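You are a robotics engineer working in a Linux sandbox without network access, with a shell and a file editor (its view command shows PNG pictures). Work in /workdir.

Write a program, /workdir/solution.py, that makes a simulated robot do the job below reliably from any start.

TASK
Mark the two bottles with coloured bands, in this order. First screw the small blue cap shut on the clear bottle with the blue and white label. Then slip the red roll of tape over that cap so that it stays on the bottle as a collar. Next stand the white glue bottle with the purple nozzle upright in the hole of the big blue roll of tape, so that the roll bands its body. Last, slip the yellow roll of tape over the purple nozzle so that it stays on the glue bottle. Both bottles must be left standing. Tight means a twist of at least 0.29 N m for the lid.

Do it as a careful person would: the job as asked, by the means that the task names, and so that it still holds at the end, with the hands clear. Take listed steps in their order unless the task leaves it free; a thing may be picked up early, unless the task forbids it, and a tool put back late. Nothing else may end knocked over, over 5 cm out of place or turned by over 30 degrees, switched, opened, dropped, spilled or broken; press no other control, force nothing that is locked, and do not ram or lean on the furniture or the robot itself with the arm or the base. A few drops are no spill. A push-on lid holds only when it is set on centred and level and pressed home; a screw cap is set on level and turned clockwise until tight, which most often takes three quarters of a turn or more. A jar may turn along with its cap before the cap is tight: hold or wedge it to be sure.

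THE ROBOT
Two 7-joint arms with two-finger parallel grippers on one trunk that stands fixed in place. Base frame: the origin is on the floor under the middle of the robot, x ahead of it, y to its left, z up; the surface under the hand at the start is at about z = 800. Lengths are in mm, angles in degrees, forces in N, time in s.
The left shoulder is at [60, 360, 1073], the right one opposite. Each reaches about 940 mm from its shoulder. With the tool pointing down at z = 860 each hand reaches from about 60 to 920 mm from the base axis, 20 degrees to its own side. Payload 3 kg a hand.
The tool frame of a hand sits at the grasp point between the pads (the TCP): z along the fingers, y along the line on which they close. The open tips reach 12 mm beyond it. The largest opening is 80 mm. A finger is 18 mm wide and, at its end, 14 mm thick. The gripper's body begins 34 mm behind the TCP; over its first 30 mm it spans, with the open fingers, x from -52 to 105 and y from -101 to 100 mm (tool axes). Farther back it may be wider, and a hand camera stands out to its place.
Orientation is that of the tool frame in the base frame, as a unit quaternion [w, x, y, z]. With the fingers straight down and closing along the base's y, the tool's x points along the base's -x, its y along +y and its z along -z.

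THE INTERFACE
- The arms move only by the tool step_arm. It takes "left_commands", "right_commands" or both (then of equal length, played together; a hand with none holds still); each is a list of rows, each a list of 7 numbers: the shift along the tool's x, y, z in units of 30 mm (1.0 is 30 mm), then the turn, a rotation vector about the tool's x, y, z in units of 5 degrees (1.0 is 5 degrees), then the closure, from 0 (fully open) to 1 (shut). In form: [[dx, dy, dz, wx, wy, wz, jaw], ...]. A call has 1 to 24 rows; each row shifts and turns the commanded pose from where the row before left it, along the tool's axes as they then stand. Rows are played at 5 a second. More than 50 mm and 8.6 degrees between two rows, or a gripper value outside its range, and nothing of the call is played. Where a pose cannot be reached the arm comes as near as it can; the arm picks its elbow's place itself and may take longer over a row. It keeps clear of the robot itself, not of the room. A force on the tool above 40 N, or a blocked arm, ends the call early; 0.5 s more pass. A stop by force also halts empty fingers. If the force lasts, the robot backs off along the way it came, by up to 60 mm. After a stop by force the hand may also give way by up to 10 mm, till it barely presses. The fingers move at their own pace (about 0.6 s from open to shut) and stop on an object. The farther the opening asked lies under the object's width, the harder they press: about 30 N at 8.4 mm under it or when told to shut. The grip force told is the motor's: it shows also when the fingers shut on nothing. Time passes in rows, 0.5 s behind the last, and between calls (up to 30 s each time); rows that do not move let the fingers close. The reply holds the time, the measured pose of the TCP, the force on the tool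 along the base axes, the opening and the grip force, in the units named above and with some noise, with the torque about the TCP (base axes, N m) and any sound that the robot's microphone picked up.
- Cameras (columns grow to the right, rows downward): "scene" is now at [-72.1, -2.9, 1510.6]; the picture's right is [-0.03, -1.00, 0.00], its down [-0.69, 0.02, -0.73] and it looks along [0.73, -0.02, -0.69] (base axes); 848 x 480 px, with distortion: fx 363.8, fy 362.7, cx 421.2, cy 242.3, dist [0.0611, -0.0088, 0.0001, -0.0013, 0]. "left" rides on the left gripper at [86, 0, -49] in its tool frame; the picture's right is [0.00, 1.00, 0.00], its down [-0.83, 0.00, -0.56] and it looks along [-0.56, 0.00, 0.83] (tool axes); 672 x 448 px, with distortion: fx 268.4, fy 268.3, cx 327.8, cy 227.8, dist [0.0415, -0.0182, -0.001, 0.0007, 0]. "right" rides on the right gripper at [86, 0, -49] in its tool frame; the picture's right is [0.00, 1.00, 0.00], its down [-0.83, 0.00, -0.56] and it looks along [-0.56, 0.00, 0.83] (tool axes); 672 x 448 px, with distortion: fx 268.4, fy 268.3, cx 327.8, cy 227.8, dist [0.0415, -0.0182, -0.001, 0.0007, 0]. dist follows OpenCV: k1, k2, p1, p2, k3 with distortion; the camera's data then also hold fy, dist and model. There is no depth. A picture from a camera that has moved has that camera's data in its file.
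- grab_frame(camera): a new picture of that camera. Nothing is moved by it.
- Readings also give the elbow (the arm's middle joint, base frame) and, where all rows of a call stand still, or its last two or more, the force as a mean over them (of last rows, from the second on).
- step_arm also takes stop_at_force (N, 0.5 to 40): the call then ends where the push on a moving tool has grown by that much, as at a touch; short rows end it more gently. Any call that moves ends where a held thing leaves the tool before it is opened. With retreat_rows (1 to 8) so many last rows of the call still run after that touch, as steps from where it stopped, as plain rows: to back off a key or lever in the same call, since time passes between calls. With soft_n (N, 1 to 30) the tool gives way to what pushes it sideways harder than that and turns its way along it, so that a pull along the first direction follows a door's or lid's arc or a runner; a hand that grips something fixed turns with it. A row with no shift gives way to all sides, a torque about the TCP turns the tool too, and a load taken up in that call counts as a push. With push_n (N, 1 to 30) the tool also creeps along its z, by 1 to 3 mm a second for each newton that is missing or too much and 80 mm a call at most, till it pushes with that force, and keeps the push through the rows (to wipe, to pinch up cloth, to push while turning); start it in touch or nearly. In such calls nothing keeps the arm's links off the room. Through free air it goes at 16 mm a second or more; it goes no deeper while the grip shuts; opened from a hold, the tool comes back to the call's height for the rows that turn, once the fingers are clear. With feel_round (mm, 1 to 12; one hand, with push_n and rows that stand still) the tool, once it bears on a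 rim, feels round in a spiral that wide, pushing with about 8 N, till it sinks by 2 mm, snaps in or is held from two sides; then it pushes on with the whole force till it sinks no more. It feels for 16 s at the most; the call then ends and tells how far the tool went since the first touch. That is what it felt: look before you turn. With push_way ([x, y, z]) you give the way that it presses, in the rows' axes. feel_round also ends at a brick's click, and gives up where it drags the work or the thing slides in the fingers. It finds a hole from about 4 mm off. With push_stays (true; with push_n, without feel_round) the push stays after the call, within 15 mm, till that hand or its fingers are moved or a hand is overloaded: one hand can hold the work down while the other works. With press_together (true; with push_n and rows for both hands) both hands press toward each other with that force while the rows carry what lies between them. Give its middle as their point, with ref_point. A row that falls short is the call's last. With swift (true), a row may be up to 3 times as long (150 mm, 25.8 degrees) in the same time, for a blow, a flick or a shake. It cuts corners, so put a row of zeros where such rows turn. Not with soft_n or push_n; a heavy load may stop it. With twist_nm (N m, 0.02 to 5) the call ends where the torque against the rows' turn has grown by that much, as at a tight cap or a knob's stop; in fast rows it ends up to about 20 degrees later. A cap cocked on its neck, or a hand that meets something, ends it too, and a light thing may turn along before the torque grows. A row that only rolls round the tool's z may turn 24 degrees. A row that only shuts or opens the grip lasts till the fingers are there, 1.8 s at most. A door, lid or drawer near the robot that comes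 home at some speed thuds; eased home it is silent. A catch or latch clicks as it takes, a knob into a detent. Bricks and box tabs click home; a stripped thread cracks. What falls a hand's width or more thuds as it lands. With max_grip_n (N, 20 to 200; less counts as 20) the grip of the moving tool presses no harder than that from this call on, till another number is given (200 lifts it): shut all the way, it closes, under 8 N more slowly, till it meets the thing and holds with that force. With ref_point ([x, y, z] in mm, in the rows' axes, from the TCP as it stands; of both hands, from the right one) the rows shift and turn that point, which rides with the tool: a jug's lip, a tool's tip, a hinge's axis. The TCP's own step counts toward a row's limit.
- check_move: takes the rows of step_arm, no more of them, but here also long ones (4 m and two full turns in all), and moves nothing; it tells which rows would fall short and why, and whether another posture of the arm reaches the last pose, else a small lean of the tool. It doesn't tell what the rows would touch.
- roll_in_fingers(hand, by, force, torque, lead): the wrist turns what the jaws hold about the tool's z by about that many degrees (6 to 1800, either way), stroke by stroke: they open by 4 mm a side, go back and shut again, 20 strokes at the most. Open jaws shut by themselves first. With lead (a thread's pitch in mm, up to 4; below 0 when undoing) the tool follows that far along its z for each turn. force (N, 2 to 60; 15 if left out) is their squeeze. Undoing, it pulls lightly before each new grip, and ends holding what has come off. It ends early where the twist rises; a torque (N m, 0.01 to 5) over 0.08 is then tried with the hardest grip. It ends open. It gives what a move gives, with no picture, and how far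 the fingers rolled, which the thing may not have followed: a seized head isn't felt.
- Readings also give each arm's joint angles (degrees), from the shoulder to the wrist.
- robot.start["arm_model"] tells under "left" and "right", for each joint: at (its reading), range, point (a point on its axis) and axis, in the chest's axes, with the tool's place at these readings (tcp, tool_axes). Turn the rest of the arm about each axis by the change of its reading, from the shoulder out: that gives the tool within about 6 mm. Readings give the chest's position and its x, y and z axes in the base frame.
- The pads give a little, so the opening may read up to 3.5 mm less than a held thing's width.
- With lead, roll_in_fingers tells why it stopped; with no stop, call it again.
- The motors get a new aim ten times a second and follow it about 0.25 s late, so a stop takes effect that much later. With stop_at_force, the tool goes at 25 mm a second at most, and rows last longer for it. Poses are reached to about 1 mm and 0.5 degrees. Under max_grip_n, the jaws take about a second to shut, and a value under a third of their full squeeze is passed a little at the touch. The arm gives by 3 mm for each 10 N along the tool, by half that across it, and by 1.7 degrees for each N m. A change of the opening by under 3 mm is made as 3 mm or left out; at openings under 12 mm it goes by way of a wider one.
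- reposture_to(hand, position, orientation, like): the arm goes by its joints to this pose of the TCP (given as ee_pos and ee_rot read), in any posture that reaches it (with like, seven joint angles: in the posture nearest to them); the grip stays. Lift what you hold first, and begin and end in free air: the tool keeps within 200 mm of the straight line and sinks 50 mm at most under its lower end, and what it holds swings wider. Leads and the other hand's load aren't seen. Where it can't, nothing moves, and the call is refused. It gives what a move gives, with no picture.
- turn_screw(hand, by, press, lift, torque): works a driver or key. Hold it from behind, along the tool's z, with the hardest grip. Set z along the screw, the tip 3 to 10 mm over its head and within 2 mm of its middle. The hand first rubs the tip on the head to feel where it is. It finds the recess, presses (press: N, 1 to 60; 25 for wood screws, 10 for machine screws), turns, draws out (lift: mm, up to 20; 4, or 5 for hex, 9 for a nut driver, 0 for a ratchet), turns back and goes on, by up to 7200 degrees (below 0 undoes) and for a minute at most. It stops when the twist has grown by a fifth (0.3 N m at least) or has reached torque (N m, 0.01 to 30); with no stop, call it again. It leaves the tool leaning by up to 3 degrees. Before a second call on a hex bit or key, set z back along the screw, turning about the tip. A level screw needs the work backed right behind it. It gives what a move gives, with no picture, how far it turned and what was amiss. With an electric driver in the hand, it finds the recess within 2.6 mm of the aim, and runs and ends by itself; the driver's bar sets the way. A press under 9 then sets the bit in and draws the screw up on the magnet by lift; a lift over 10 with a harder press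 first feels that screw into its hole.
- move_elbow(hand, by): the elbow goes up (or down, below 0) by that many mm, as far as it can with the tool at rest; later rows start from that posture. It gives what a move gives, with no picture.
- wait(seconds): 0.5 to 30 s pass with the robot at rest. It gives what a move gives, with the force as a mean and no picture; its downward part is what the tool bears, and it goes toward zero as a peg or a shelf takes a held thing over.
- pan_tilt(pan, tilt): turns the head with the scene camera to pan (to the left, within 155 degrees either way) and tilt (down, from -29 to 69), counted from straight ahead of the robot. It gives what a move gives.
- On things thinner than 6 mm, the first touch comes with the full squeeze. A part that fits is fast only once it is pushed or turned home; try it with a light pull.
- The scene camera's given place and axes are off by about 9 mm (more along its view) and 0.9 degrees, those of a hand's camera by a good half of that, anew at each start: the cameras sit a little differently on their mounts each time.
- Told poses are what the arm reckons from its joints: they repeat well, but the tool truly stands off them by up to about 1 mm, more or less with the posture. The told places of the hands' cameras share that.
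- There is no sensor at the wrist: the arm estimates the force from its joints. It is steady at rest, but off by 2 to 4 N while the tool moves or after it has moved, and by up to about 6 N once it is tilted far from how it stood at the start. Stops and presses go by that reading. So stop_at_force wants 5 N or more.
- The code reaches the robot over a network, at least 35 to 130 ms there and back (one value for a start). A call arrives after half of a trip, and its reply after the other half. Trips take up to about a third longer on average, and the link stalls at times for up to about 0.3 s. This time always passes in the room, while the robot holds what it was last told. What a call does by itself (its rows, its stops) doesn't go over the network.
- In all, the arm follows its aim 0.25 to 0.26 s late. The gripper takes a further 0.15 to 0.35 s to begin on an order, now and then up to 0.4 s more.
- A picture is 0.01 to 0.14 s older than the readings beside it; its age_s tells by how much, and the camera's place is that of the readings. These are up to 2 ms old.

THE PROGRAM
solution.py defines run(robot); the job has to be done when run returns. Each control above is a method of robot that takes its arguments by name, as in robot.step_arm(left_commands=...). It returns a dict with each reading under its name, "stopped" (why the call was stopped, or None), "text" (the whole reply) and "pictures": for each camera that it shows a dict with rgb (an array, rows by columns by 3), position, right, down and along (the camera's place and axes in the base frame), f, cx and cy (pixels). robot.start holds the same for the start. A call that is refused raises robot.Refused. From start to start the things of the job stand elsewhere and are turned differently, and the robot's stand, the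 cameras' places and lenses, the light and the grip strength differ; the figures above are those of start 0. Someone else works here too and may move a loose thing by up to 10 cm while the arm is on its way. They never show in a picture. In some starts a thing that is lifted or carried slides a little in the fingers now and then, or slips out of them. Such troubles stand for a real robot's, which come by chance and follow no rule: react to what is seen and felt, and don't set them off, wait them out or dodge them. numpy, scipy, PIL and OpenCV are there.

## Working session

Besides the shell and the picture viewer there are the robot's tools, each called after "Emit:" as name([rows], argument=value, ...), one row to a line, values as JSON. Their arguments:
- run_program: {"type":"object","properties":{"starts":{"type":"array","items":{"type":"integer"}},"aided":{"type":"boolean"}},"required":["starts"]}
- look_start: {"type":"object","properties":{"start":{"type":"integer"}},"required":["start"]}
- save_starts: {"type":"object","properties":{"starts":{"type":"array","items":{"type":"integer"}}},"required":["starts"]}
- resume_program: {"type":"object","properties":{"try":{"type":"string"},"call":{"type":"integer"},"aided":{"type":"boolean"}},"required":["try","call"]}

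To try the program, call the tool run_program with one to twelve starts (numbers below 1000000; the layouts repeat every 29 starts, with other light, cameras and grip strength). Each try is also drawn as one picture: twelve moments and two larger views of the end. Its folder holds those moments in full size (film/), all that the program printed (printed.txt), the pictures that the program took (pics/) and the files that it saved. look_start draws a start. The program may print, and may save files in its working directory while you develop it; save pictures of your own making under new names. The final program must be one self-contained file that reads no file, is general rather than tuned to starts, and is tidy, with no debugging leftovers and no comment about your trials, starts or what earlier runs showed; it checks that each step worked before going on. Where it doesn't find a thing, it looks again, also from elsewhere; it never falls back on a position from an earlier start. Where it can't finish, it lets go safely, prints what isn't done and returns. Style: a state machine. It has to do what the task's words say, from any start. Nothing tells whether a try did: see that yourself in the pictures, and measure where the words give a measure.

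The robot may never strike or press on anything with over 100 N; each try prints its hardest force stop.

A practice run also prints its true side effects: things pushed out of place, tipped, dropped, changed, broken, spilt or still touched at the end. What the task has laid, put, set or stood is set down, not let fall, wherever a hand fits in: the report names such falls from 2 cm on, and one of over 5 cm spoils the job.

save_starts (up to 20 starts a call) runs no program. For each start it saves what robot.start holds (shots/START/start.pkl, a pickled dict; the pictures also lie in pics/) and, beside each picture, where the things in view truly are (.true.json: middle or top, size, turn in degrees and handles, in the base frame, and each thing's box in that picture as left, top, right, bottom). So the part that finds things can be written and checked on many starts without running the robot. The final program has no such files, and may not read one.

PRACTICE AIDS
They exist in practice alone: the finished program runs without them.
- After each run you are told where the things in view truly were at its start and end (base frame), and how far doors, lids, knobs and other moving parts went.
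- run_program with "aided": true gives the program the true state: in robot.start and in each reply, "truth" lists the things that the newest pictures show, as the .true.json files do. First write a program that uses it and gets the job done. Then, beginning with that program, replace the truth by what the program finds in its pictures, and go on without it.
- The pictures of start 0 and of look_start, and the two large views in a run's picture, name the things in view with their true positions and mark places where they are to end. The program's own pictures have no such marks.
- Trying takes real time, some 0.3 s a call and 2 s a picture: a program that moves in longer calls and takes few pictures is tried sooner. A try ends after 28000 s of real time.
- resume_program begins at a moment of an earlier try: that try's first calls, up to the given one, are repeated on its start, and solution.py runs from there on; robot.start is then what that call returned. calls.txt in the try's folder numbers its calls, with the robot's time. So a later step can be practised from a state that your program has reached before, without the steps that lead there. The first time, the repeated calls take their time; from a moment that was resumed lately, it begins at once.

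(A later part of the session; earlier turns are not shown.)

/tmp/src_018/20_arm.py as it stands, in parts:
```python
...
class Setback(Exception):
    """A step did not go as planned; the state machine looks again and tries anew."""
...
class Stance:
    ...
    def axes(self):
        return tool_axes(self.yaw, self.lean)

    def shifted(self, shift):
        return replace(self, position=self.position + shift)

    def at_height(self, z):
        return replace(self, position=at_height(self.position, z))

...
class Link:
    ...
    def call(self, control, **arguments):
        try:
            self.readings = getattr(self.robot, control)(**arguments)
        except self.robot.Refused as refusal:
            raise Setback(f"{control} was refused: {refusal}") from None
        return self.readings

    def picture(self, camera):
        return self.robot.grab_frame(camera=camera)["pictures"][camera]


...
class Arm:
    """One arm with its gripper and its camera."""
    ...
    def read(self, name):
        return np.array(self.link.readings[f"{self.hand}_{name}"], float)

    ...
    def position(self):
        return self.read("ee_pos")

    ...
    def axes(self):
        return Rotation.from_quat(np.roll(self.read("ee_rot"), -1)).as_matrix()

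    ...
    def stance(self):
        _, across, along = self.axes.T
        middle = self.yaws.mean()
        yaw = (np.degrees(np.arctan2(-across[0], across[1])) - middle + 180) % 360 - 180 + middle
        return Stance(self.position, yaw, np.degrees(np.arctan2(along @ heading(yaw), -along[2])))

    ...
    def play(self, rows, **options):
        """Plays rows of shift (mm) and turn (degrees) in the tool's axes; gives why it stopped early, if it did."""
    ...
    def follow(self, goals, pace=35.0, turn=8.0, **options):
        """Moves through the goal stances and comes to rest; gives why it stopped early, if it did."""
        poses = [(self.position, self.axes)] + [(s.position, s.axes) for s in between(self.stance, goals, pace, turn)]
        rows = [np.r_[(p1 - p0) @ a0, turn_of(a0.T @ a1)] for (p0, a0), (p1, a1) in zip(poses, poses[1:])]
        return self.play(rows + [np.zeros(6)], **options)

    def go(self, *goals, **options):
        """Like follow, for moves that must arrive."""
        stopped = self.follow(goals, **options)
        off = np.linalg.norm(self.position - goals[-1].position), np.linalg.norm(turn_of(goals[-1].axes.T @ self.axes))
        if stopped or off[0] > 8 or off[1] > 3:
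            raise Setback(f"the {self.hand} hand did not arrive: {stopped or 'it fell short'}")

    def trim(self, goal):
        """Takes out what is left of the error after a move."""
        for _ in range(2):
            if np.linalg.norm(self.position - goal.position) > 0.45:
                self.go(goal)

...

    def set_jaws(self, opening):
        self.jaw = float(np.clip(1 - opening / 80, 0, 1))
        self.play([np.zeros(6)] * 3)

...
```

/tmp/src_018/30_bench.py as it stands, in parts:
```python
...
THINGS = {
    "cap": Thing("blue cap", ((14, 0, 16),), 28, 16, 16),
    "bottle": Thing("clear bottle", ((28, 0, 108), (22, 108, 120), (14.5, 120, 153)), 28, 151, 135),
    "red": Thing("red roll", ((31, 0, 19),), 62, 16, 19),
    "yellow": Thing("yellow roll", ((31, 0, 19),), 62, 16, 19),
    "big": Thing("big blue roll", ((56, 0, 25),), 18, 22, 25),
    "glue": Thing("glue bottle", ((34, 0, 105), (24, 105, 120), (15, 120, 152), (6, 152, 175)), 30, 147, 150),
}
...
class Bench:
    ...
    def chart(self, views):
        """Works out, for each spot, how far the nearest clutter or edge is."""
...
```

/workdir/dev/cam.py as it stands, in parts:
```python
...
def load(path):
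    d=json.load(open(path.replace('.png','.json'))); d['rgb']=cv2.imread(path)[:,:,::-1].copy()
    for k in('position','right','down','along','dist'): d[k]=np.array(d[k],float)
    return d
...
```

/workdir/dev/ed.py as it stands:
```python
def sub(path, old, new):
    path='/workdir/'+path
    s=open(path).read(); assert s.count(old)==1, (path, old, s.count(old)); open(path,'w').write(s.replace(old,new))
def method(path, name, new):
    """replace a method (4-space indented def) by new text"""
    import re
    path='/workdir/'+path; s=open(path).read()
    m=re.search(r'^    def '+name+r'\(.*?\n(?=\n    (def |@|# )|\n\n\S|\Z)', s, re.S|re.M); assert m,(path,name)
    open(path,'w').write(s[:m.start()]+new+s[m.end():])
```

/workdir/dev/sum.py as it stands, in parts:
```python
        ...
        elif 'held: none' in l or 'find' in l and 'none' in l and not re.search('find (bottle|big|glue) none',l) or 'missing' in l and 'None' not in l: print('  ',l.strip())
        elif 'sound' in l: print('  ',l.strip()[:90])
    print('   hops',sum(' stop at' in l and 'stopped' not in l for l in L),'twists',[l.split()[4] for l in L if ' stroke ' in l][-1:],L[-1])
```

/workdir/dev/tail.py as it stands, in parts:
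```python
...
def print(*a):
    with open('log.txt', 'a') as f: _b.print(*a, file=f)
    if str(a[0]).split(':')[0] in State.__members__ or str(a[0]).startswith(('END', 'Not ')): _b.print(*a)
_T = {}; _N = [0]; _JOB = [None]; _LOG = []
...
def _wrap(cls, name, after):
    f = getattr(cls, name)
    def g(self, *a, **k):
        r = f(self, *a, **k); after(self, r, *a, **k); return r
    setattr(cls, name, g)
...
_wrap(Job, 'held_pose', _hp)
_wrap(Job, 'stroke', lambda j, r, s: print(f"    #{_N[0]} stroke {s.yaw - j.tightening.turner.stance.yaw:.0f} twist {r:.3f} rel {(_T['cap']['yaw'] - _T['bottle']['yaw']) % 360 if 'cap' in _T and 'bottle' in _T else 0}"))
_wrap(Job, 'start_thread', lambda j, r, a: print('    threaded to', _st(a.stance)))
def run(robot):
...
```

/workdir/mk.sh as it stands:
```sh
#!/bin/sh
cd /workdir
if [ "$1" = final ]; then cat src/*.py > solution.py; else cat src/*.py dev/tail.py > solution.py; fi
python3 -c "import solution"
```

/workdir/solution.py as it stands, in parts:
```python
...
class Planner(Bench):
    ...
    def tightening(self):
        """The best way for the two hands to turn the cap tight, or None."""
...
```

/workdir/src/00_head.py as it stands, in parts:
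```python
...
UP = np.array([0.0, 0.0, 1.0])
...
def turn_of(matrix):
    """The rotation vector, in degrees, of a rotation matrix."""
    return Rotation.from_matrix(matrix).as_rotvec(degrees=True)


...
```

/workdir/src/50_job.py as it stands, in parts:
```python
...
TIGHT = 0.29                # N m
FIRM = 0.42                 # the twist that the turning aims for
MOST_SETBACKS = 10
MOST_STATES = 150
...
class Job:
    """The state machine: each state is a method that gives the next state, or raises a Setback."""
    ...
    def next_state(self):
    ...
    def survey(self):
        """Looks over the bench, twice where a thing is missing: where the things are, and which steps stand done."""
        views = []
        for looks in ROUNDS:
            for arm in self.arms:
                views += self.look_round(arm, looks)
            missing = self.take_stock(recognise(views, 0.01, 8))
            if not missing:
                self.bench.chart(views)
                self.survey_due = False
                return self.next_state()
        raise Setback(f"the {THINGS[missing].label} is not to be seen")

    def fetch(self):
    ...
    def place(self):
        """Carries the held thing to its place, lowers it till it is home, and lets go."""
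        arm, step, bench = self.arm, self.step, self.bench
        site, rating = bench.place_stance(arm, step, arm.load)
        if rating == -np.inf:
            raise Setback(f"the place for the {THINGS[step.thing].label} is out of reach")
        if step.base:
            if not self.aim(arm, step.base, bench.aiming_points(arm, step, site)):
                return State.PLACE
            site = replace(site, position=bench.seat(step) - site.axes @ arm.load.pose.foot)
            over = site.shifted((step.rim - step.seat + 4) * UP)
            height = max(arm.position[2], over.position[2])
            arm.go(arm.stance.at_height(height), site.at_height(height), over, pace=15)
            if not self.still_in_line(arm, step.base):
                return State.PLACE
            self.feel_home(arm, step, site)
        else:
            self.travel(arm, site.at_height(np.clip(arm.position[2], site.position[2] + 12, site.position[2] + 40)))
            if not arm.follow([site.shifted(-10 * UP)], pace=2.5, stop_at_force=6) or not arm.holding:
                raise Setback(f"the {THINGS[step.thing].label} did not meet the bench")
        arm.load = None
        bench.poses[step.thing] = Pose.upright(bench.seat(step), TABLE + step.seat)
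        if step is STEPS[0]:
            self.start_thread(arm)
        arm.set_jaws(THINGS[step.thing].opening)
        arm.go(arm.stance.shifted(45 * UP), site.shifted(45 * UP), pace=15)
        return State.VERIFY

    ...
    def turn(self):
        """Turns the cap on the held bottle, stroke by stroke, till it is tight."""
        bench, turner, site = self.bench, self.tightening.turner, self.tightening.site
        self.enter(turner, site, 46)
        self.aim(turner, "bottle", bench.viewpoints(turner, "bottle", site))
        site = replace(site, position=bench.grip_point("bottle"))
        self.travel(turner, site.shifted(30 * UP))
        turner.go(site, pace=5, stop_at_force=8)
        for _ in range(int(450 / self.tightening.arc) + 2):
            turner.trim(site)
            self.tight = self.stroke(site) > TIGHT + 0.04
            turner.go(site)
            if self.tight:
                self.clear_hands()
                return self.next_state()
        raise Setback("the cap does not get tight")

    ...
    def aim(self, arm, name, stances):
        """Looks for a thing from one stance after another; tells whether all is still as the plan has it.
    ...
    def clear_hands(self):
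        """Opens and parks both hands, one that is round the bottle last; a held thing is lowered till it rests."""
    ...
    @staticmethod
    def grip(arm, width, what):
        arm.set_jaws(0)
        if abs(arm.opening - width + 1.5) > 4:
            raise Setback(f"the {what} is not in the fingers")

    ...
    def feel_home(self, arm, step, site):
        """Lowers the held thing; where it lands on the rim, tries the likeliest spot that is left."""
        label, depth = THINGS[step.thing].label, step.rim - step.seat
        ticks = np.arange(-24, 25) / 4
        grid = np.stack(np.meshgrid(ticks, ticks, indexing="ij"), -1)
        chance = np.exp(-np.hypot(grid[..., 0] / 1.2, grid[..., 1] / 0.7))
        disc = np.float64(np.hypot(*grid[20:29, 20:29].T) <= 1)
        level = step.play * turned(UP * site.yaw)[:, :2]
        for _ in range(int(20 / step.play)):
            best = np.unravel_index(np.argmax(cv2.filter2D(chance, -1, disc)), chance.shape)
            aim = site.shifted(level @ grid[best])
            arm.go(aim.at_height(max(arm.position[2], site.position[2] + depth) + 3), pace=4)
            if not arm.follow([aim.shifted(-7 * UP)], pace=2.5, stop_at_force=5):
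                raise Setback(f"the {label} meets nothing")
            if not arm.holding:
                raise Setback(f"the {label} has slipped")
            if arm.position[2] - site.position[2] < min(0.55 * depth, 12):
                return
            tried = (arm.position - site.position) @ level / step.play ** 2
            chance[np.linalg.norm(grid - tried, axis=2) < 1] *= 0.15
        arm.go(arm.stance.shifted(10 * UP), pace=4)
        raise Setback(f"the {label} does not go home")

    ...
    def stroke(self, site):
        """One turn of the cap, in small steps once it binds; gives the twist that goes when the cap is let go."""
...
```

```bash
cd /workdir && python3 - <<'EOF'
import sys; sys.path.insert(0,'dev')
from ed import *
sub('src/30_bench.py','(15, 120, 152), (6, 152, 175))','(15, 120, 152), (13, 152, 175))')
p='src/20_arm.py'
sub(p,'''    def trim(self, goal):''','''    def lower(self, goal):
        """Goes down till the load rests, and tells whether it does.

        The force reading jumps now and then, so a stop counts as a touch only when it comes twice at one height.
        """
        height = np.inf
        while self.follow([goal], pace=2.5, stop_at_force=5.5):
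            if not self.holding:
                raise Setback(f"the {THINGS[self.load.name].label} has slipped")
            if height - self.position[2] < 2:
                return True
            height = self.position[2]
        return False

    def trim(self, goal):''')
p='src/50_job.py'
sub(p,'''            if not arm.follow([site.shifted(-10 * UP)], pace=2.5, stop_at_force=6) or not arm.holding:
''','''            if not arm.lower(site.shifted(-10 * UP)):
''')
sub(p,'''            if not arm.follow([aim.shifted(-7 * UP)], pace=2.5, stop_at_force=5):
                raise Setback(f"the {label} meets nothing")
            if not arm.holding:
                raise Setback(f"the {label} has slipped")
''','''            if not arm.lower(aim.shifted(-10 * UP)):
                raise Setback(f"the {label} meets nothing")
''')
sub(p,'''        arm.go(arm.stance.shifted(10 * UP), pace=4)
''','''        arm.go(arm.stance.at_height(site.position[2] + depth + 10), pace=4)
''')
p='dev/tail.py'
sub(p,'''_wrap(Job, 'start_thread',''','''_lw = Arm.lower
def _lower(a, goal):
    z = a.position[2]; n = _N[0]; r = _lw(a, goal)
    print(f"    #{_N[0]} LOWER {a.load.name} pushes {_N[0] - n} ends {a.position[2] - goal.position[2] - 10:.1f} force {a.read('force')}"); return r
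Arm.lower = _lower
_wrap(Job, 'start_thread',''')
sub('dev/sum.py',''''hops',sum(' stop at' in l and 'stopped' not in l for l in L)''','''' '.join(f"{l.split()[2][0]}{l.split()[4]}:{l.split()[6]}" for l in L if 'LOWER' in l)''')
EOF
./mk.sh; sed -n 188,200p runs/019_start34/calls.txt; grep -h "stroke" runs/019_start34/log.txt runs/019_start38/log.txt runs/019_start18/log.txt
```

```text
188 323.1 s grab_frame
189 325.0 s step_arm
190 325.9 s step_arm
191 326.9 s step_arm
192 327.0 s grab_frame
193 328.8 s step_arm
194 328.9 s grab_frame
195 334.4 s step_arm
196 336.2 s step_arm
197 336.3 s grab_frame
198 338.6 s step_arm
199 338.7 s grab_frame
200 339.8 s step_arm
    #81 stroke 60 twist 0.046 rel 66.0
    #90 stroke 60 twist -0.033 rel 6.0
    #107 stroke 52 twist 0.355 rel 315.0
    #96 stroke 60 twist -0.003 rel 216.0
    #103 stroke 60 twist 0.044 rel 156.0
    #119 stroke 61 twist 0.225 rel 97.0
    #132 stroke 7 twist 0.366 rel 91.0
    #96 stroke 60 twist -0.022 rel 296.0
    #104 stroke 60 twist 0.067 rel 237.0
    #113 stroke 60 twist 0.023 rel 177.0
    #132 stroke 49 twist 0.533 rel 130.0Traceback (most recent call last):
  File "<stdin>", line 41, in <module>
  File "/workdir/dev/ed.py", line 3, in sub
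    s=open(path).read(); assert s.count(old)==1, (path, old, s.count(old)); open(path,'w').write(s.replace(old,new))
                                ^^^^^^^^^^^^^^^
AssertionError: ('/workdir/dev/sum.py', "'hops',sum(' stop at' in l and 'stopped' not in l for l in L)", 0)
```

Emit:
resume_program(try="019_start34", call=152, aided=true)

```text
start 34: the program ran to its end; ended at 464 s after 114 calls; force stops 0; side effects: none; picture: runs/020_start34/film.png
truly, at the start (base frame, mm): alcohol bottle middle [634.0, 96.0, 874.0], turned -16.0 degrees; insulating tape middle [651.0, 407.0, 809.0], turned -145.0 degrees; glue bottle middle [641.0, -233.0, 887.0], turned 98.0 degrees; masking tape middle [755.0, -58.0, 812.0], turned -73.0 degrees; insulating tape middle [749.0, -399.0, 809.0], turned 84.0 degrees; lid middle [670.0, 200.0, 808.0], turned -90.0 degrees
truly, at the end (base frame, mm): alcohol bottle middle [634.0, 93.0, 874.0], turned -21.0 degrees; insulating tape middle [634.0, 94.0, 931.0], turned -156.0 degrees; glue bottle middle [756.0, -59.0, 887.0], turned 98.0 degrees; masking tape middle [755.0, -58.0, 812.0], turned -73.0 degrees; insulating tape middle [755.0, -60.0, 930.0], turned 100.0 degrees; lid middle [634.0, 93.0, 944.0], turned -66.0 degrees; blue battery plug middle [885.0, -29.0, 804.0], turned 0.0 degrees; red lead of the blue battery middle [896.0, 24.0, 804.0]; black lead of the blue battery middle [906.0, 25.0, 803.0]; right tricopter motor middle [960.0, -229.0, 822.0], turned to -0.0 degrees (shut 0.0, open 360.0); flight battery middle [885.0, 100.0, 814.0], turned -90.0 degrees; thin bamboo skewer middle [999.0, -105.0, 809.0], turned 131.0 degrees; tricopter frame middle [1049.0, -355.0, 835.0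], turned 180.0 degrees; white cable tie middle [1040.0, -178.0, 802.0], turned 130.0 degrees; front left propeller middle [1059.0, 7.0, 835.0], turned -90.0 degrees; front left motor middle [1059.0, 7.0, 827.0], turned to -0.0 degrees (shut 0.0, open 360.0)
truly, parts that move: arming switch slides from 0 (shut) to 10 (open) mm: 0 at the start, 0 to 0 on the way, 0 at the end; beeper switch slides from 0 (shut) to 10 (open) mm: 0 at the start, 0 to 0 on the way, 0 at the end; pitch stick turns from -26 (shut) to 26 (open) degrees: 0 at the start, 0 to 0 on the way, 0 at the end; throttle stick turns from -26 (shut) to 26 (open) degrees: -26 at the start, -26 to -26 on the way, -26 at the end; radio power switch slides from 0 (shut) to 10 (open) mm: 0 at the start, 0 to 0 on the way, 0 at the end; flight camera turns from 0 (shut) to 50 (open) degrees: 17 at the start, 17 to 17 on the way, 17 at the end; tail tricopter motor turns from 0 (shut) to 360 (open) degrees: -0 at the start, -0 to -0 on the way, -0 at the end; right tricopter motor turns from 0 (shut) to 360 (open) degrees: -0 at the start, -0 to -0 on the way, -0 at the end
END 0 463.6 114 {'red', 'cap', 'glue', 'yellow'} True
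```

```bash
cd /workdir && python3 - <<'EOF'
import sys; sys.path.insert(0,'dev')
s=open('dev/sum.py').read()
a=s.index("    print('   hops'")
open('dev/sum.py','w').write(s[:a]+'''    print('  ',' '.join(f"{l.split()[2][0]}{l.split()[4]}:{l.split()[6]}" for l in L if 'LOWER' in l),'twist',[l.split()[4] for l in L if ' stroke ' in l][-1:],L[-1][:22])
''')
EOF
grep -B4 LOWER runs/020_start34/log.txt | cut -c1-150
```

```text
    #48 held glue seen-guess [-0.1  0.  -0. ] tilt 2.4 grip 33.8 w 29.1
    #48 find big off 0.8 worth 0.68 err [ 0.9 -0. ]
      #50 stop at [755.2, -58.4, 946.9] 
      #51 stop at [755.1, -57.8, 947.0] 
    #51 LOWER glue pushes 2 ends 0.3 force [-0.8 -1.8 -2.5]
--
    #74 held yellow seen-guess [-0.2 -0.2  0.3] tilt 0.6 grip 33.8 w 61.0
    #74 find glue off 0.9 worth 0.94 err [-1.2 -2.6]
      #77 stop at [755.4, -59.7, 936.8] 
      #78 stop at [755.2, -59.8, 937.0] 
    #78 LOWER yellow pushes 3 ends 0.0 force [-0.5 -0.6 -0.1]
```

```bash
cd /workdir && for f in runs/01[89]*/log.txt; do echo $(basename $(dirname $f)) $(grep -o "held cap.*grip [1-9][0-9.]*" $f | head -1 | grep -o "grip.*") $(grep " stroke " $f | awk '{print $1 ":" $3 "/" $5}'); done; grep -B3 -A3 "stroke" runs/019_start38/log.txt | cut -c1-150 | tail -14
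```

```text
018_start0 grip 30.2 #108:26/0.016 #117:60/0.068 #140:51/-0.013 #159:45/0.585
018_start10 grip 34.6 #82:60/-0.042 #91:60/0.040 #100:60/0.037 #109:59/0.254 #124:14/0.504
018_start11 grip 40.0 #74:59/0.003 #98:34/-0.004 #107:60/0.024 #132:26/0.412
018_start12 grip 25.7 #73:60/0.036 #82:60/-0.004 #106:31/0.018 #129:61/0.512
018_start13 grip 27.7 #93:60/0.000 #116:51/0.017 #123:60/0.000 #137:60/0.336
018_start14
018_start15 grip 44.9
018_start16 grip 31.8 #93:54/0.026 #116:60/0.082 #131:60/0.199 #156:25/0.542
018_start17 grip 40.1 #150:60/0.114 #159:60/-0.022 #168:60/0.080 #183:61/0.385
018_start18 grip 40.0 #101:60/-0.027 #126:27/-0.084 #149:60/0.010 #174:33/0.108 #193:58/0.448
018_start6 grip 25.9 #73:60/0.010 #81:60/-0.087 #101:60/0.306 #126:26/0.521
018_start8 grip 36.8 #80:60/-0.004 #88:60/0.045 #96:60/0.030 #111:61/0.421
019_start14 grip 40.7 #99:45/-0.000 #110:45/0.068 #135:45/-0.017 #144:45/0.132 #161:19/0.478
019_start15 grip 45.1 #110:54/0.085 #117:60/0.050 #132:60/0.268 #147:11/0.445
019_start17 grip 39.4 #98:60/0.040 #107:60/0.033 #115:60/-0.131 #132:61/0.377
019_start18 grip 40.1 #96:60/-0.022 #104:60/0.067 #113:60/0.023 #132:49/0.533
019_start30 grip 33.9 #79:60/0.021 #96:60/-0.012 #112:60/0.394
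019_start31 grip 27.2 #101:60/0.124 #125:39/0.139 #134:60/0.074 #153:49/0.520
019_start33 grip 31.4 #76:60/0.079 #85:60/0.012 #103:61/0.454
019_start34 grip 34.3 #81:60/0.046 #90:60/-0.033 #107:52/0.355
019_start36 grip 38.9 #79:60/0.053 #88:60/0.044 #109:58/0.465
019_start38 grip 42.9 #96:60/-0.003 #103:60/0.044 #119:61/0.225 #132:7/0.366
019_start43 grip 39.2 #100:60/-0.030 #108:60/0.047 #133:29/-0.074 #156:46/0.395
019_start47 grip 33.0 #95:60/-0.178 #111:60/0.050 #120:60/0.017 #145:27/-0.060 #164:34/0.376
    #79 find bottle off 2.3 worth 0.59 err [-1.9  1.3]
#83 t=153 TURN
    #86 find bottle off 0.8 worth 1.00 err [-0.8  0.5]
    #96 stroke 60 twist -0.003 rel 216.0
    #103 stroke 60 twist 0.044 rel 156.0
      #108 stop at [690.4, 41.6, 950.6] stopped in row 18 (right hand): the torque grew by the amount asked; the commanded pose is now the measured on
    #119 stroke 61 twist 0.225 rel 97.0
      #125 stop at [689.9, 41.7, 950.4] stopped in row 2 (right hand): the torque grew by the amount asked; the commanded pose is now the measured one
    #132 stroke 7 twist 0.366 rel 91.0
    plan bottle [787.8 103.1 800. ] ('left', '([690.2  41.5 951. ] yaw -60 lean 0)')
#138 t=252 FETCH
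    plan bottle [787.8 103.1 800. ] ('left', '([690.2  41.5 951. ] yaw -60 lean 0)')
```

```bash
cd /workdir && python3 - <<'EOF'
import sys; sys.path.insert(0,'dev')
from ed import *
p='src/50_job.py'
sub(p,'''FIRM = 0.42                 # the twist that the turning aims for
''','''CAP_SQUEEZE = 30            # N; with it the pads slide on the cap at about 0.5 N m, which spares the thread
''')
sub(p,'''        for _ in range(int(450 / self.tightening.arc) + 2):
            turner.trim(site)
            self.tight = self.stroke(site) > TIGHT + 0.04
            turner.go(site)
            if self.tight:
                self.clear_hands()
                return self.next_state()
''','''        binds = False
        for _ in range(int(450 / self.tightening.arc) + 3):
            turner.trim(site)
            twist = self.stroke(site, 25 if binds else self.tightening.arc)
            turner.go(site, max_grip_n=200)
            self.tight, binds = binds and twist > TIGHT + 0.05, twist > 0.2
            if self.tight:
                self.clear_hands()
                return self.next_state()
''')
method(p,'stroke','''    def stroke(self, site, arc):
        """Turns the cap by an arc, or till the pads slide on it; gives the twist that goes when the cap is let go."""
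        holder, turner = self.tightening.holder, self.tightening.turner

        def twist():
            self.link.call("wait", seconds=0.6)
            return (turner.twist(site.position) - holder.twist(site.position)) / 2

        self.grip(turner, 28, "blue cap", max_grip_n=CAP_SQUEEZE)
        turner.go(replace(site, yaw=site.yaw - arc).shifted(-(0.5 + arc / 110) * UP), turn=3)
        loaded = twist()
        turner.set_jaws(44)
        return loaded - twist()
''')
sub(p,'''    def grip(arm, width, what):
        arm.set_jaws(0)''','''    def grip(arm, width, what, **options):
        arm.set_jaws(0, **options)''')
sub('src/20_arm.py','''    def set_jaws(self, opening):
        self.jaw = float(np.clip(1 - opening / 80, 0, 1))
        self.play([np.zeros(6)] * 3)''','''    def set_jaws(self, opening, **options):
        self.jaw = float(np.clip(1 - opening / 80, 0, 1))
        self.play([np.zeros(6)] * 3, **options)''')
p='dev/tail.py'
s=open(p).read(); a=s.index("_wrap(Job, 'stroke'"); b=s.index('\n',a)
open(p,'w').write(s[:a]+'''def _stk(j, r, s, arc):
    if j.link.robot.start.get('truth'): j.link.picture('scene')
    print(f"    #{_N[0]} stroke {arc:.0f} twist {r:.3f} rel {(_T['cap']['yaw'] - _T['bottle']['yaw']) % 360 if 'cap' in _T and 'bottle' in _T else 0} bottle {_T.get('bottle', {}).get('yaw')} grip {_G[0]}")
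_wrap(Job, 'stroke', _stk)
_G = [0]
_sj = Arm.set_jaws
def _set(a, o, **k):
    if o: _G[0] = (float(a.read('grip_force')), a.read('force').tolist())
    _sj(a, o, **k)
Arm.set_jaws = _set'''+s[b:])
EOF
./mk.sh; cat >> solution.py <<'EOF'
class _Done(Exception): pass
_s1 = Job.stroke
def _s2(j, site, arc):
    global CAP_SQUEEZE
    r = _s1(j, site, arc)
    if r > 0.2:
        t = j.tightening.turner
        for CAP_SQUEEZE in (22, 22, 26, 26, 26, 30, 30, 30, 30, 35, 35, 35, 200, 200, 200):
            t.go(site); t.trim(site); print('squeeze', CAP_SQUEEZE); _s1(j, site, 25)
        raise _Done
    return r
Job.stroke = _s2
CAP_SQUEEZE = 22
_r = run
def run(robot):
    try: _r(robot)
    except _Done: pass
EOF
grep -n "HOLD" runs/019_start38/log.txt runs/019_start15/log.txt
```

```text
runs/019_start38/log.txt:20:#55 t=109 HOLD
runs/019_start38/log.txt:35:#74 t=136 HOLD
runs/019_start15/log.txt:20:#55 t=112 HOLD
runs/019_start15/log.txt:35:#74 t=144 HOLD
```

Emit:
resume_program(try="019_start15", call=74, aided=true)

```text
start 15: the program ran to its end; ended at 469 s after 193 calls; force stops 0; side effects: alcohol was pushed out of place; alcohol is still touched; picture: runs/021_start15/film.png
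truly, at the start (base frame, mm): alcohol bottle middle [791.0, 171.0, 874.0], turned -122.0 degrees; insulating tape middle [670.0, 382.0, 809.0], turned -29.0 degrees; glue bottle middle [850.0, -262.0, 887.0], turned 61.0 degrees; masking tape middle [797.0, 36.0, 812.0], turned 84.0 degrees; insulating tape middle [724.0, -342.0, 809.0], turned 146.0 degrees; lid middle [720.0, 250.0, 808.0], turned -90.0 degrees
truly, at the end (base frame, mm): alcohol bottle middle [690.0, -18.0, 874.0], turned -130.0 degrees; insulating tape middle [670.0, 382.0, 809.0], turned -29.0 degrees; glue bottle middle [850.0, -262.0, 887.0], turned 61.0 degrees; masking tape middle [797.0, 36.0, 812.0], turned 84.0 degrees; insulating tape middle [724.0, -342.0, 809.0], turned 146.0 degrees; lid middle [690.0, -18.0, 944.0], turned -23.0 degrees; blue battery plug middle [935.0, 22.0, 804.0], turned 0.0 degrees; red lead of the blue battery middle [946.0, 75.0, 804.0]; black lead of the blue battery middle [956.0, 75.0, 803.0]; flight battery middle [935.0, 150.0, 814.0], turned -90.0 degrees; right tricopter motor middle [1010.0, -179.0, 822.0], turned to -0.0 degrees (shut 0.0, open 360.0); printed servo horn middle [1047.0, -256.0, 803.0], turned 180.0 degrees
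truly, parts that move: arming switch slides from 0 (shut) to 10 (open) mm: 0 at the start, 0 to 0 on the way, 0 at the end; pitch stick turns from -26 (shut) to 26 (open) degrees: 0 at the start, 0 to 0 on the way, 0 at the end; beeper switch slides from 0 (shut) to 10 (open) mm: 0 at the start, 0 to 0 on the way, 0 at the end; throttle stick turns from -26 (shut) to 26 (open) degrees: -26 at the start, -26 to -26 on the way, -26 at the end; radio power switch slides from 0 (shut) to 10 (open) mm: 0 at the start, 0 to 0 on the way, 0 at the end; tail tricopter motor turns from 0 (shut) to 360 (open) degrees: -0 at the start, -0 to -0 on the way, -0 at the end; right tricopter motor turns from 0 (shut) to 360 (open) degrees: -0 at the start, -0 to -0 on the way, -0 at the end; left tricopter motor turns from 0 (shut) to 360 (open) degrees: -0 at the start, -0 to -0 on the way, -0 at the end
```

```bash
cd /workdir && grep "stroke\|sound\|stop at" runs/021_start15/log.txt | cut -c1-150; grep -il crack runs/021_start15/*.txt
```

```text
    #53 stroke 60 twist 0.026 rel 236.0 bottle -130.0 grip (21.9, [0.2, 0.8, 3.7])
    #61 stroke 60 twist 0.010 rel 177.0 bottle -130.0 grip (22.0, [-0.3, 2.2, 2.5])
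    #69 stroke 60 twist 0.256 rel 124.0 bottle -130.0 grip (20.9, [-0.3, 0.7, 1.5])
    #76 stroke 25 twist 0.248 rel 120.0 bottle -130.0 grip (21.8, [1.5, 0.9, -1.1])
    #83 stroke 25 twist 0.249 rel 120.0 bottle -130.0 grip (21.8, [-1.2, 0.7, 2.8])
    #92 stroke 25 twist 0.383 rel 115.0 bottle -130.0 grip (25.5, [-0.2, -0.1, 2.2])
    #101 stroke 25 twist 0.382 rel 115.0 bottle -130.0 grip (25.6, [-2.5, -0.3, 2.8])
    #110 stroke 25 twist 0.337 rel 112.0 bottle -130.0 grip (25.8, [-2.3, -0.1, -0.9])
    #119 stroke 25 twist 0.340 rel 112.0 bottle -130.0 grip (26.2, [-0.2, -0.2, 2.4])
    #128 stroke 25 twist 0.271 rel 112.0 bottle -130.0 grip (26.3, [1.3, 1.6, 2.8])
    #136 stroke 25 twist 0.353 rel 112.0 bottle -130.0 grip (26.3, [0.3, -1.0, 2.5])
    #145 stroke 25 twist 0.321 rel 112.0 bottle -130.0 grip (26.0, [-0.7, 0.4, 2.3])
    #152 stroke 25 twist 0.343 rel 107.0 bottle -130.0 grip (31.9, [-0.3, 0.8, 1.4])
    #161 stroke 25 twist 0.340 rel 107.0 bottle -130.0 grip (31.3, [0.0, -0.7, 2.5])
    #168 stroke 25 twist 0.317 rel 107.0 bottle -130.0 grip (31.0, [-1.4, -0.3, 2.5])
    #177 stroke 25 twist 0.467 rel 107.0 bottle -130.0 grip (44.6, [0.1, -1.0, 2.5])
    #184 stroke 25 twist 0.506 rel 107.0 bottle -130.0 grip (45.2, [-1.4, 0.2, 1.9])
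    #193 stroke 25 twist 0.443 rel 107.0 bottle -130.0 grip (45.3, [-0.6, 0.0, 0.1])
```

```bash
cd /workdir && ./mk.sh; cat >> solution.py <<'EOF'
class _Done(Exception): pass
def _s2(j, site, arc):
    h, t = j.tightening.holder, j.tightening.turner
    j.link.picture(t.hand)
    def tw(): return np.array([t.twist(site.position), -h.twist(site.position)])
    def rel(): return (_T['cap']['yaw'] - _T['bottle']['yaw']) % 360
    j.link.call('wait', seconds=0.6); z = tw()
    j.grip(t, 28, 'cap'); out = []
    for k in range(1, int(arc / 4) + 1):
        t.follow([replace(site, yaw=site.yaw - 4 * k).shifted(-(0.5 + 4 * k / 110) * UP)]); a = tw() - z
        out.append(f"{rel():.0f}:{a[0]:.2f}/{a[1]:.2f}")
    j.link.call('wait', seconds=0.6); a = tw(); j.link.call('wait', seconds=2); a2 = tw()
    g = t.read('grip_force'), h.read('grip_force'); t.set_jaws(44); j.link.call('wait', seconds=0.6); b = tw()
    print('TRACE lean', site.lean, g, ' '.join(out), 'wait', np.round(a - z, 2).tolist(), np.round(a2 - z, 2).tolist(), 'open', np.round(b - z, 2).tolist(), rel(), _T['cap']['centre'][2])
    _G.append(np.mean(a - b) > 0.25)
    if sum(_G[1:]) > 1: raise _Done
    return 0
Job.stroke = _s2
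_r = run
def run(robot):
    try: _r(robot)
    except _Done: pass
EOF
grep -n "HOLD" runs/019_start31/log.txt
```

```text
24:#59 t=112 HOLD
40:#79 t=141 HOLD
```

Emit:
resume_program(try="019_start15", call=74, aided=true)

```text
start 15: the program ran to its end; ended at 642 s after 287 calls; force stops 0; side effects: alcohol was pushed out of place; alcohol is still touched; picture: runs/022_start15/film.png
truly, at the start (base frame, mm): alcohol bottle middle [791.0, 171.0, 874.0], turned -122.0 degrees; insulating tape middle [670.0, 382.0, 809.0], turned -29.0 degrees; glue bottle middle [850.0, -262.0, 887.0], turned 61.0 degrees; masking tape middle [797.0, 36.0, 812.0], turned 84.0 degrees; insulating tape middle [724.0, -342.0, 809.0], turned 146.0 degrees; lid middle [720.0, 250.0, 808.0], turned -90.0 degrees
truly, at the end (base frame, mm): alcohol bottle middle [690.0, -17.0, 874.0], turned -133.0 degrees; insulating tape middle [670.0, 382.0, 809.0], turned -29.0 degrees; glue bottle middle [850.0, -262.0, 887.0], turned 61.0 degrees; masking tape middle [797.0, 36.0, 812.0], turned 84.0 degrees; insulating tape middle [724.0, -342.0, 809.0], turned 146.0 degrees; lid middle [690.0, -17.0, 944.0], turned -26.0 degrees; blue battery plug middle [935.0, 22.0, 804.0], turned 0.0 degrees; red lead of the blue battery middle [946.0, 75.0, 804.0]; black lead of the blue battery middle [956.0, 75.0, 803.0]; flight battery middle [935.0, 150.0, 814.0], turned -90.0 degrees; thin bamboo skewer middle [1049.0, -54.0, 809.0], turned 131.0 degrees; front left propeller middle [1109.0, 57.0, 835.0], turned -90.0 degrees; white cable tie middle [1090.0, -127.0, 802.0], turned 130.0 degrees; tricopter frame middle [1099.0, -304.0, 835.0], turned -180.0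 degrees
truly, parts that move: right tricopter motor turns from 0 (shut) to 360 (open) degrees: -0 at the start, -0 to -0 on the way, -0 at the end; arming switch slides from 0 (shut) to 10 (open) mm: 0 at the start, 0 to 0 on the way, 0 at the end; pitch stick turns from -26 (shut) to 26 (open) degrees: 0 at the start, 0 to 0 on the way, 0 at the end; throttle stick turns from -26 (shut) to 26 (open) degrees: -26 at the start, -26 to -26 on the way, -26 at the end; radio power switch slides from 0 (shut) to 10 (open) mm: 0 at the start, 0 to 0 on the way, 0 at the end; beeper switch slides from 0 (shut) to 10 (open) mm: 0 at the start, 0 to 0 on the way, 0 at the end; flight camera turns from 0 (shut) to 50 (open) degrees: 17 at the start, 17 to 17 on the way, 17 at the end; tail tricopter motor turns from 0 (shut) to 360 (open) degrees: -0 at the start, -0 to -0 on the way, -0 at the end
TURN: the right hand did not arrive: it fell short
TURN: the left hand did not arrive: it fell short
TURN: the right hand did not arrive: it fell short
```

```bash
cd /workdir && grep "TRACE" runs/022_start15/log.txt | sed 's/array//g'
```

```text
TRACE lean 0 ((45.7), (44.6)) 292:0.11/0.06 288:0.03/0.11 284:0.00/0.11 280:0.03/0.09 276:0.16/0.12 272:-0.02/0.09 268:-0.13/0.06 264:-0.14/0.04 260:-0.08/0.06 256:0.03/0.07 252:-0.14/-0.08 248:-0.11/-0.08 244:-0.16/-0.08 240:-0.18/-0.00 236:0.03/0.03 wait [0.02, 0.03] [-0.0, 0.03] open [0.01, 0.04] 236.0 945.0
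TRACE lean 0 ((44.8), (45.1)) 232:-0.01/0.03 228:0.05/0.07 224:0.09/0.00 220:0.04/0.13 216:0.04/0.18 212:0.07/0.17 208:0.02/0.13 204:0.09/0.22 200:0.19/0.18 196:0.05/0.00 192:0.03/0.03 188:-0.02/-0.06 184:-0.03/-0.05 180:-0.03/-0.01 176:-0.01/-0.01 wait [-0.01, -0.02] [-0.01, 0.01] open [-0.0, 0.03] 176.0 944.0
TRACE lean 0 ((44.9), (42.9)) 172:-0.00/0.04 168:0.14/0.03 164:-0.02/0.04 160:0.04/0.08 156:-0.00/0.08 152:0.05/0.16 148:-0.04/0.15 144:-0.17/0.12 140:-0.05/0.08 136:-0.04/0.11 132:-0.03/0.17 128:0.08/0.20 124:0.22/0.35 120:0.32/0.44 119:0.22/0.36 wait [0.18, 0.38] [0.19, 0.38] open [-0.09, 0.1] 119.0 944.0
TRACE lean 0 ((45.1), (44.7)) 117:0.46/0.45 114:0.50/0.48 111:0.52/0.59 107:0.48/0.50 106:0.63/0.68 106:0.63/0.75 106:0.58/0.69 106:0.66/0.70 107:0.51/0.64 107:0.40/0.56 106:0.48/0.59 106:0.66/0.76 106:0.66/0.77 106:0.53/0.71 107:0.43/0.57 wait [0.42, 0.55] [0.42, 0.56] open [-0.08, 0.07] 107.0 944.0
```

```bash
cd /workdir && cut -c1-170 runs/022_start15/log.txt | grep -v "^    found\|^    {\|placed" | head -40; head -c 600 runs/022_start15/printed.txt
```

```text
#0 t=144 SURVEY
#30 t=196 HOLD
    plan ('left', '([689.6 -19.  893. ] yaw -75 lean 75)', '([689.6 -19.  951. ] yaw 135 lean 0)', 60)
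    #36 find bottle off 2.1 worth 0.65 err [-0.  1.]
#40 t=233 TURN
    #43 find bottle off 0.5 worth 1.00 err [-0.5  0.8]
TRACE lean 0 (array(45.7), array(44.6)) 292:0.11/0.06 288:0.03/0.11 284:0.00/0.11 280:0.03/0.09 276:0.16/0.12 272:-0.02/0.09 268:-0.13/0.06 264:-0.14/0.04 260:-0.08/0.06 
TURN: the right hand did not arrive: it fell short
#68 t=270 RECOVER
#74 t=287 SURVEY
#104 t=329 HOLD
    plan ('right', '([689.5 -18.4 893. ] yaw 75 lean 75)', '([689.5 -18.4 951. ] yaw -75 lean 0)', 60)
    #109 find bottle off 1.0 worth 0.73 err [-0.3 -1. ]
#113 t=358 TURN
    #116 find bottle off 1.0 worth 0.95 err [ 0.8 -1.2]
TRACE lean 0 (array(44.8), array(45.1)) 232:-0.01/0.03 228:0.05/0.07 224:0.09/0.00 220:0.04/0.13 216:0.04/0.18 212:0.07/0.17 208:0.02/0.13 204:0.09/0.22 200:0.19/0.18 196
TURN: the left hand did not arrive: it fell short
#141 t=395 RECOVER
#147 t=412 SURVEY
#177 t=454 HOLD
    plan ('left', '([689.6 -18.2 893. ] yaw -90 lean 75)', '([689.6 -18.2 951. ] yaw 120 lean 0)', 60)
    #183 find bottle off 0.5 worth 0.69 err [ 0.6 -0.7]
#186 t=482 TURN
    #189 find bottle off 1.6 worth 1.00 err [-1.   0.8]
TRACE lean 0 (array(44.9), array(42.9)) 172:-0.00/0.04 168:0.14/0.03 164:-0.02/0.04 160:0.04/0.08 156:-0.00/0.08 152:0.05/0.16 148:-0.04/0.15 144:-0.17/0.12 140:-0.05/0.0
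TURN: the right hand did not arrive: it fell short
#215 t=520 RECOVER
#221 t=537 SURVEY
#251 t=579 HOLD
    plan ('right', '([689.5 -17.1 893. ] yaw 90 lean 75)', '([689.5 -17.1 951. ] yaw -60 lean 0)', 60)
    #256 find bottle off 0.6 worth 0.76 err [0.3 0.4]
#260 t=607 TURN
    #263 find bottle off 1.1 worth 0.94 err [-0.1 -0.5]
TRACE lean 0 (array(45.1), array(44.7)) 117:0.46/0.45 114:0.50/0.48 111:0.52/0.59 107:0.48/0.50 106:0.63/0.68 106:0.63/0.75 106:0.58/0.69 106:0.66/0.70 107:0.51/0.64 107:
TURN: the right hand did not arrive: it fell short
TURN: the left hand did not arrive: it fell short
TURN: the right hand did not arrive: it fell short
```

```bash
cd /workdir && sed -n '118,146p' runs/022_start15/calls.txt | tr '\n' ';'; echo; sed -n '118,135p' runs/021_start15/calls.txt | tr '\n' ';'; ls runs/022_start15 runs/022_start15/film | head -30
```

```text
118 240.0 s step_arm;119 242.2 s step_arm;120 242.3 s grab_frame;121 243.6 s wait;122 245.6 s step_arm;123 246.6 s step_arm;124 247.6 s step_arm;125 248.6 s step_arm;126 249.6 s step_arm;127 250.7 s step_arm;128 251.7 s step_arm;129 252.7 s step_arm;130 253.7 s step_arm;131 254.8 s step_arm;132 255.8 s step_arm;133 256.8 s step_arm;134 257.8 s step_arm;135 258.8 s step_arm;136 259.9 s step_arm;137 260.9 s step_arm;138 262.1 s wait;139 264.7 s wait;140 266.7 s step_arm;141 267.9 s wait;142 270.4 s step_arm;143 272.0 s wait;144 275.2 s step_arm;145 278.3 s reposture_to;146 279.9 s step_arm;
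118 243.5 s step_arm;119 245.7 s step_arm;120 246.7 s step_arm;121 247.8 s step_arm;122 250.4 s step_arm;123 255.4 s step_arm;124 256.6 s wait;125 258.6 s step_arm;126 259.8 s wait;127 259.9 s grab_frame;128 262.4 s step_arm;129 263.4 s step_arm;130 265.6 s step_arm;131 270.4 s step_arm;132 271.6 s wait;133 273.2 s step_arm;134 274.4 s wait;135 274.5 s grab_frame;runs/022_start15:
calls.txt
film
film.png
log.txt
pics
printed.txt
solution.py

runs/022_start15/film:
00_144s.png
01_161s.png
02_196s.png
03_229s.png
04_256s.png
05_302s.png
06_341s.png
07_400s.png
08_445s.png
09_497s.png
10_590s.png
11_642s.png
```

```bash
cd /workdir && python3 - <<'EOF'
import sys; sys.path.insert(0,'dev')
from ed import *
p='src/50_job.py'
sub(p,'''CAP_SQUEEZE = 30            # N; with it the pads slide on the cap at about 0.5 N m, which spares the thread
''','')
sub(p,'''            twist = self.stroke(site, 25 if binds else self.tightening.arc)
            turner.go(site, max_grip_n=200)
            self.tight, binds = binds and twist > TIGHT + 0.05, twist > 0.2
''','''            twist = self.stroke(site, range(4, 25, 4) if binds else [self.tightening.arc])
            self.tight, binds = binds and twist > TIGHT + 0.06, twist > 0.2
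            turner.go(site)
''')
sub(p,'''        """Turns the cap on the held bottle, stroke by stroke, till it is tight."""''',
'''        """Turns the cap on the held bottle stroke by stroke; once it binds, a stroke in small steps makes it tight."""''')
method(p,'stroke','''    def stroke(self, site, angles):
        """Turns the cap, resting at the angles; gives the greatest twist felt there. The pads slide at the end."""
        holder, turner = self.tightening.holder, self.tightening.turner

        def twist():
            self.link.call("wait", seconds=0.6)
            return (turner.twist(site.position) - holder.twist(site.position)) / 2

        self.grip(turner, 28, "blue cap")
        twists = []
        for angle in angles:
            turner.go(replace(site, yaw=site.yaw - angle).shifted(-(0.5 + angle / 110) * UP), turn=4)
            twists.append(twist())
        turner.set_jaws(44)
        return max(twists) - twist()
''')
sub(p,'''    def grip(arm, width, what, **options):
        arm.set_jaws(0, **options)''','''    def grip(arm, width, what):
        arm.set_jaws(0)''')
sub('src/20_arm.py','''    def set_jaws(self, opening, **options):
        self.jaw = float(np.clip(1 - opening / 80, 0, 1))
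        self.play([np.zeros(6)] * 3, **options)''','''    def set_jaws(self, opening):
        self.jaw = float(np.clip(1 - opening / 80, 0, 1))
        self.play([np.zeros(6)] * 3)''')
p='dev/tail.py'
sub(p,'''    if j.link.robot.start.get('truth'): j.link.picture('scene')
''','')
sub(p,"stroke {arc:.0f}","stroke {arc[-1]:.0f}")
sub(p,'''_G = [0]
''','''_G = [0]
_fo = Arm.follow
def _follow(a, goals, *x, **k):
    r = _fo(a, goals, *x, **k); d = a.position - goals[-1].position; e = turn_of(goals[-1].axes.T @ a.axes)
    if not r and (np.linalg.norm(d) > 3.5 or np.linalg.norm(e) > 1.5): print(f"      #{_N[0]} OFF {d} {e} {a.joints}")
    return r
Arm.follow = _follow
''')
sub(p,"(float(a.read('grip_force')), a.read('force').tolist())","float(a.read('grip_force'))")
sub('dev/sum.py',"elif 'sound' in l:","elif 'sound' in l or ' OFF ' in l:")
sub('dev/sum.py',"[l.split()[4] for l in L if ' stroke ' in l][-1:]","' '.join(l.split()[4][:4]+'@'+l.split()[6][:-2] for l in L if ' stroke ' in l),[l.split()[-1] for l in L if ' stroke ' in l][-1:]")
EOF
./mk.sh
```

```text
(no output)
```

Emit:
resume_program(try="019_start31", call=79, aided=true)

```text
start 31: the program ran to its end; ended at 535 s after 245 calls; force stops 0; side effects: alcohol was pushed out of place; picture: runs/023_start31/film.png
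truly, at the start (base frame, mm): alcohol bottle middle [791.0, 36.0, 874.0], turned 118.0 degrees; insulating tape middle [714.0, 469.0, 809.0], turned -175.0 degrees; glue bottle middle [668.0, -214.0, 887.0], turned -134.0 degrees; masking tape middle [838.0, -241.0, 812.0], turned -124.0 degrees; insulating tape middle [666.0, -334.0, 809.0], turned 115.0 degrees; lid middle [720.0, 150.0, 808.0], turned -90.0 degrees
truly, at the end (base frame, mm): alcohol bottle middle [687.0, -2.0, 874.0], turned 113.0 degrees; insulating tape middle [687.0, -2.0, 931.0], turned 155.0 degrees; glue bottle middle [840.0, -241.0, 887.0], turned -130.0 degrees; masking tape middle [838.0, -241.0, 812.0], turned -124.0 degrees; insulating tape middle [840.0, -241.0, 930.0], turned 138.0 degrees; lid middle [687.0, -2.0, 944.0], turned 13.0 degrees; blue battery plug middle [935.0, -79.0, 804.0], turned 0.0 degrees; red lead of the blue battery middle [946.0, -26.0, 804.0]; black lead of the blue battery middle [956.0, -25.0, 803.0]; flight battery middle [935.0, 50.0, 814.0], turned -90.0 degrees; right tricopter motor middle [1010.0, -279.0, 822.0], turned to -0.0 degrees (shut 0.0, open 360.0); thin bamboo skewer middle [1049.0, -155.0, 809.0], turned 131.0 degrees
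truly, parts that move: beeper switch slides from 0 (shut) to 10 (open) mm: 0 at the start, 0 to 0 on the way, 0 at the end; arming switch slides from 0 (shut) to 10 (open) mm: 0 at the start, 0 to 0 on the way, 0 at the end; throttle stick turns from -26 (shut) to 26 (open) degrees: -26 at the start, -26 to -26 on the way, -26 at the end; pitch stick turns from -26 (shut) to 26 (open) degrees: 0 at the start, 0 to 0 on the way, 0 at the end; radio power switch slides from 0 (shut) to 10 (open) mm: 0 at the start, 0 to 0 on the way, 0 at the end; tail tricopter motor turns from 0 (shut) to 360 (open) degrees: -0 at the start, -0 to -0 on the way, -0 at the end; right tricopter motor turns from 0 (shut) to 360 (open) degrees: -0 at the start, -0 to -0 on the way, -0 at the end; flight camera turns from 0 (shut) to 50 (open) degrees: 17 at the start, 17 to 17 on the way, 17 at the end
PLACE: the right hand did not arrive: stopped in row 5 (right hand): the held thing left the tool; the commanded pose is now the measured one
END 1 535.3 245 {'glue', 'yellow', 'red', 'cap'} True
```

```bash
cd /workdir && python3 dev/sum.py 023; grep "stroke\|OFF" runs/023_start31/log.txt; python3 dev/sum.py 019 | grep twist | cut -c1-100
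```

```text
== 023_start31
   #85 OFF [-1.4  0.9 -3.1] [0.  0.  1.3] [  24.7   38.     6.8   81.6   -4.8   60.7 -101.3]
    #131 HELD glue true-believed [ 1.7 1.2 -2. ] tilt 0 w 29.2
   PLACE: the right h  row 5 (right h): the he |  #154 HELD yellow true-believed [ -0.9 4.9 -88. ] tilt 0 w 0.0  #154 stop at [666.0, -335.0, 903.6] 
   r2:-0.1 g2:1.8 y3:0.0 twist 0.05@34 0.07@334 0.22@274 0.46@260 ['27.0'] END 1 535.3 245 {'glue
    #52 stroke 60 twist 0.057 rel 34.0 bottle 113.0 grip 26.9
    #59 stroke 60 twist 0.079 rel 334.0 bottle 113.0 grip 27.5
    #66 stroke 60 twist 0.220 rel 274.0 bottle 113.0 grip 27.0
    #84 stroke 24 twist 0.463 rel 260.0 bottle 113.0 grip 27.0
      #85 OFF [-1.4  0.9 -3.1] [0.  0.  1.3] [  24.7   38.     6.8   81.6   -4.8   60.7 -101.3]
    twist -0.0@155 0.06@110 -0.0@63 0.13@18 0.47@3 ['3.0'] END 0 496.1 307 {'cap'
    twist 0.08@242 0.05@183 0.26@123 0.44@116 ['116.0'] END 0 496.7 295 {'glue
    twist 0.04@132 0.03@72 -0.1@11 0.37@313 ['313.0'] END 0 455.2 265 {'glue
    twist -0.0@296 0.06@237 0.02@177 0.53@130 ['130.0'] END 0 443.3 263 {'yell
    twist 0.02@60 -0.0@0 0.39@302 ['302.0'] END 0 401.3 232 {'cap'
    twist 0.12@35 0.13@355 0.07@295 0.52@259 ['259.0'] END 1 519.2 331 {'glue
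    twist 0.07@45 0.01@345 0.45@287 ['287.0'] END 1 461.6 261 {'yell
    twist 0.04@66 -0.0@6 0.35@315 ['315.0'] END 11 1511.5 785 {'re
    twist 0.05@47 0.04@346 0.46@290 ['290.0'] END 0 370.1 219 {'glue
    twist -0.0@216 0.04@156 0.22@97 0.36@91 ['91.0'] END 0 438.4 264 {'yell
    twist -0.0@142 0.04@82 -0.0@53 0.39@9 ['9.0'] END 0 479.1 292 {'yell
    twist -0.1@294 0.05@234 0.01@174 -0.0@147 0.37@115 ['115.0'] END 0 481.8 297 {'cap'
```

```bash
cd /workdir && python3 - <<'EOF'
import sys; sys.path.insert(0,'dev')
from ed import *
p='src/50_job.py'
sub(p,'range(4, 25, 4) if binds','[4] * 6 if binds')
sub(p,'''    def stroke(self, site, angles):
        """Turns the cap, resting at the angles; gives the greatest twist felt there. The pads slide at the end."""''',
'''    def stroke(self, site, angles):
        """Turns the cap by one angle after another, or till the pads slide; gives the greatest twist felt."""''')
sub(p,'''            turner.go(replace(site, yaw=site.yaw - angle).shifted(-(0.5 + angle / 110) * UP), turn=4)
''','''            turner.go(replace(turner.stance, yaw=turner.stance.yaw - angle).shifted(-angle / 70 * UP), turn=4)
''')
sub(p,'''            if not missing:
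                self.bench.chart(views)
                self.survey_due = False
                return self.next_state()
''','''            if not missing:
                self.bench.chart(views)
                self.survey_due = False
                return self.next_state()
        self.setbacks += 3
''')
sub('dev/tail.py',"stroke {arc[-1]:.0f}","stroke {sum(arc):.0f}")
EOF
./mk.sh
```

```text
(no output)
```

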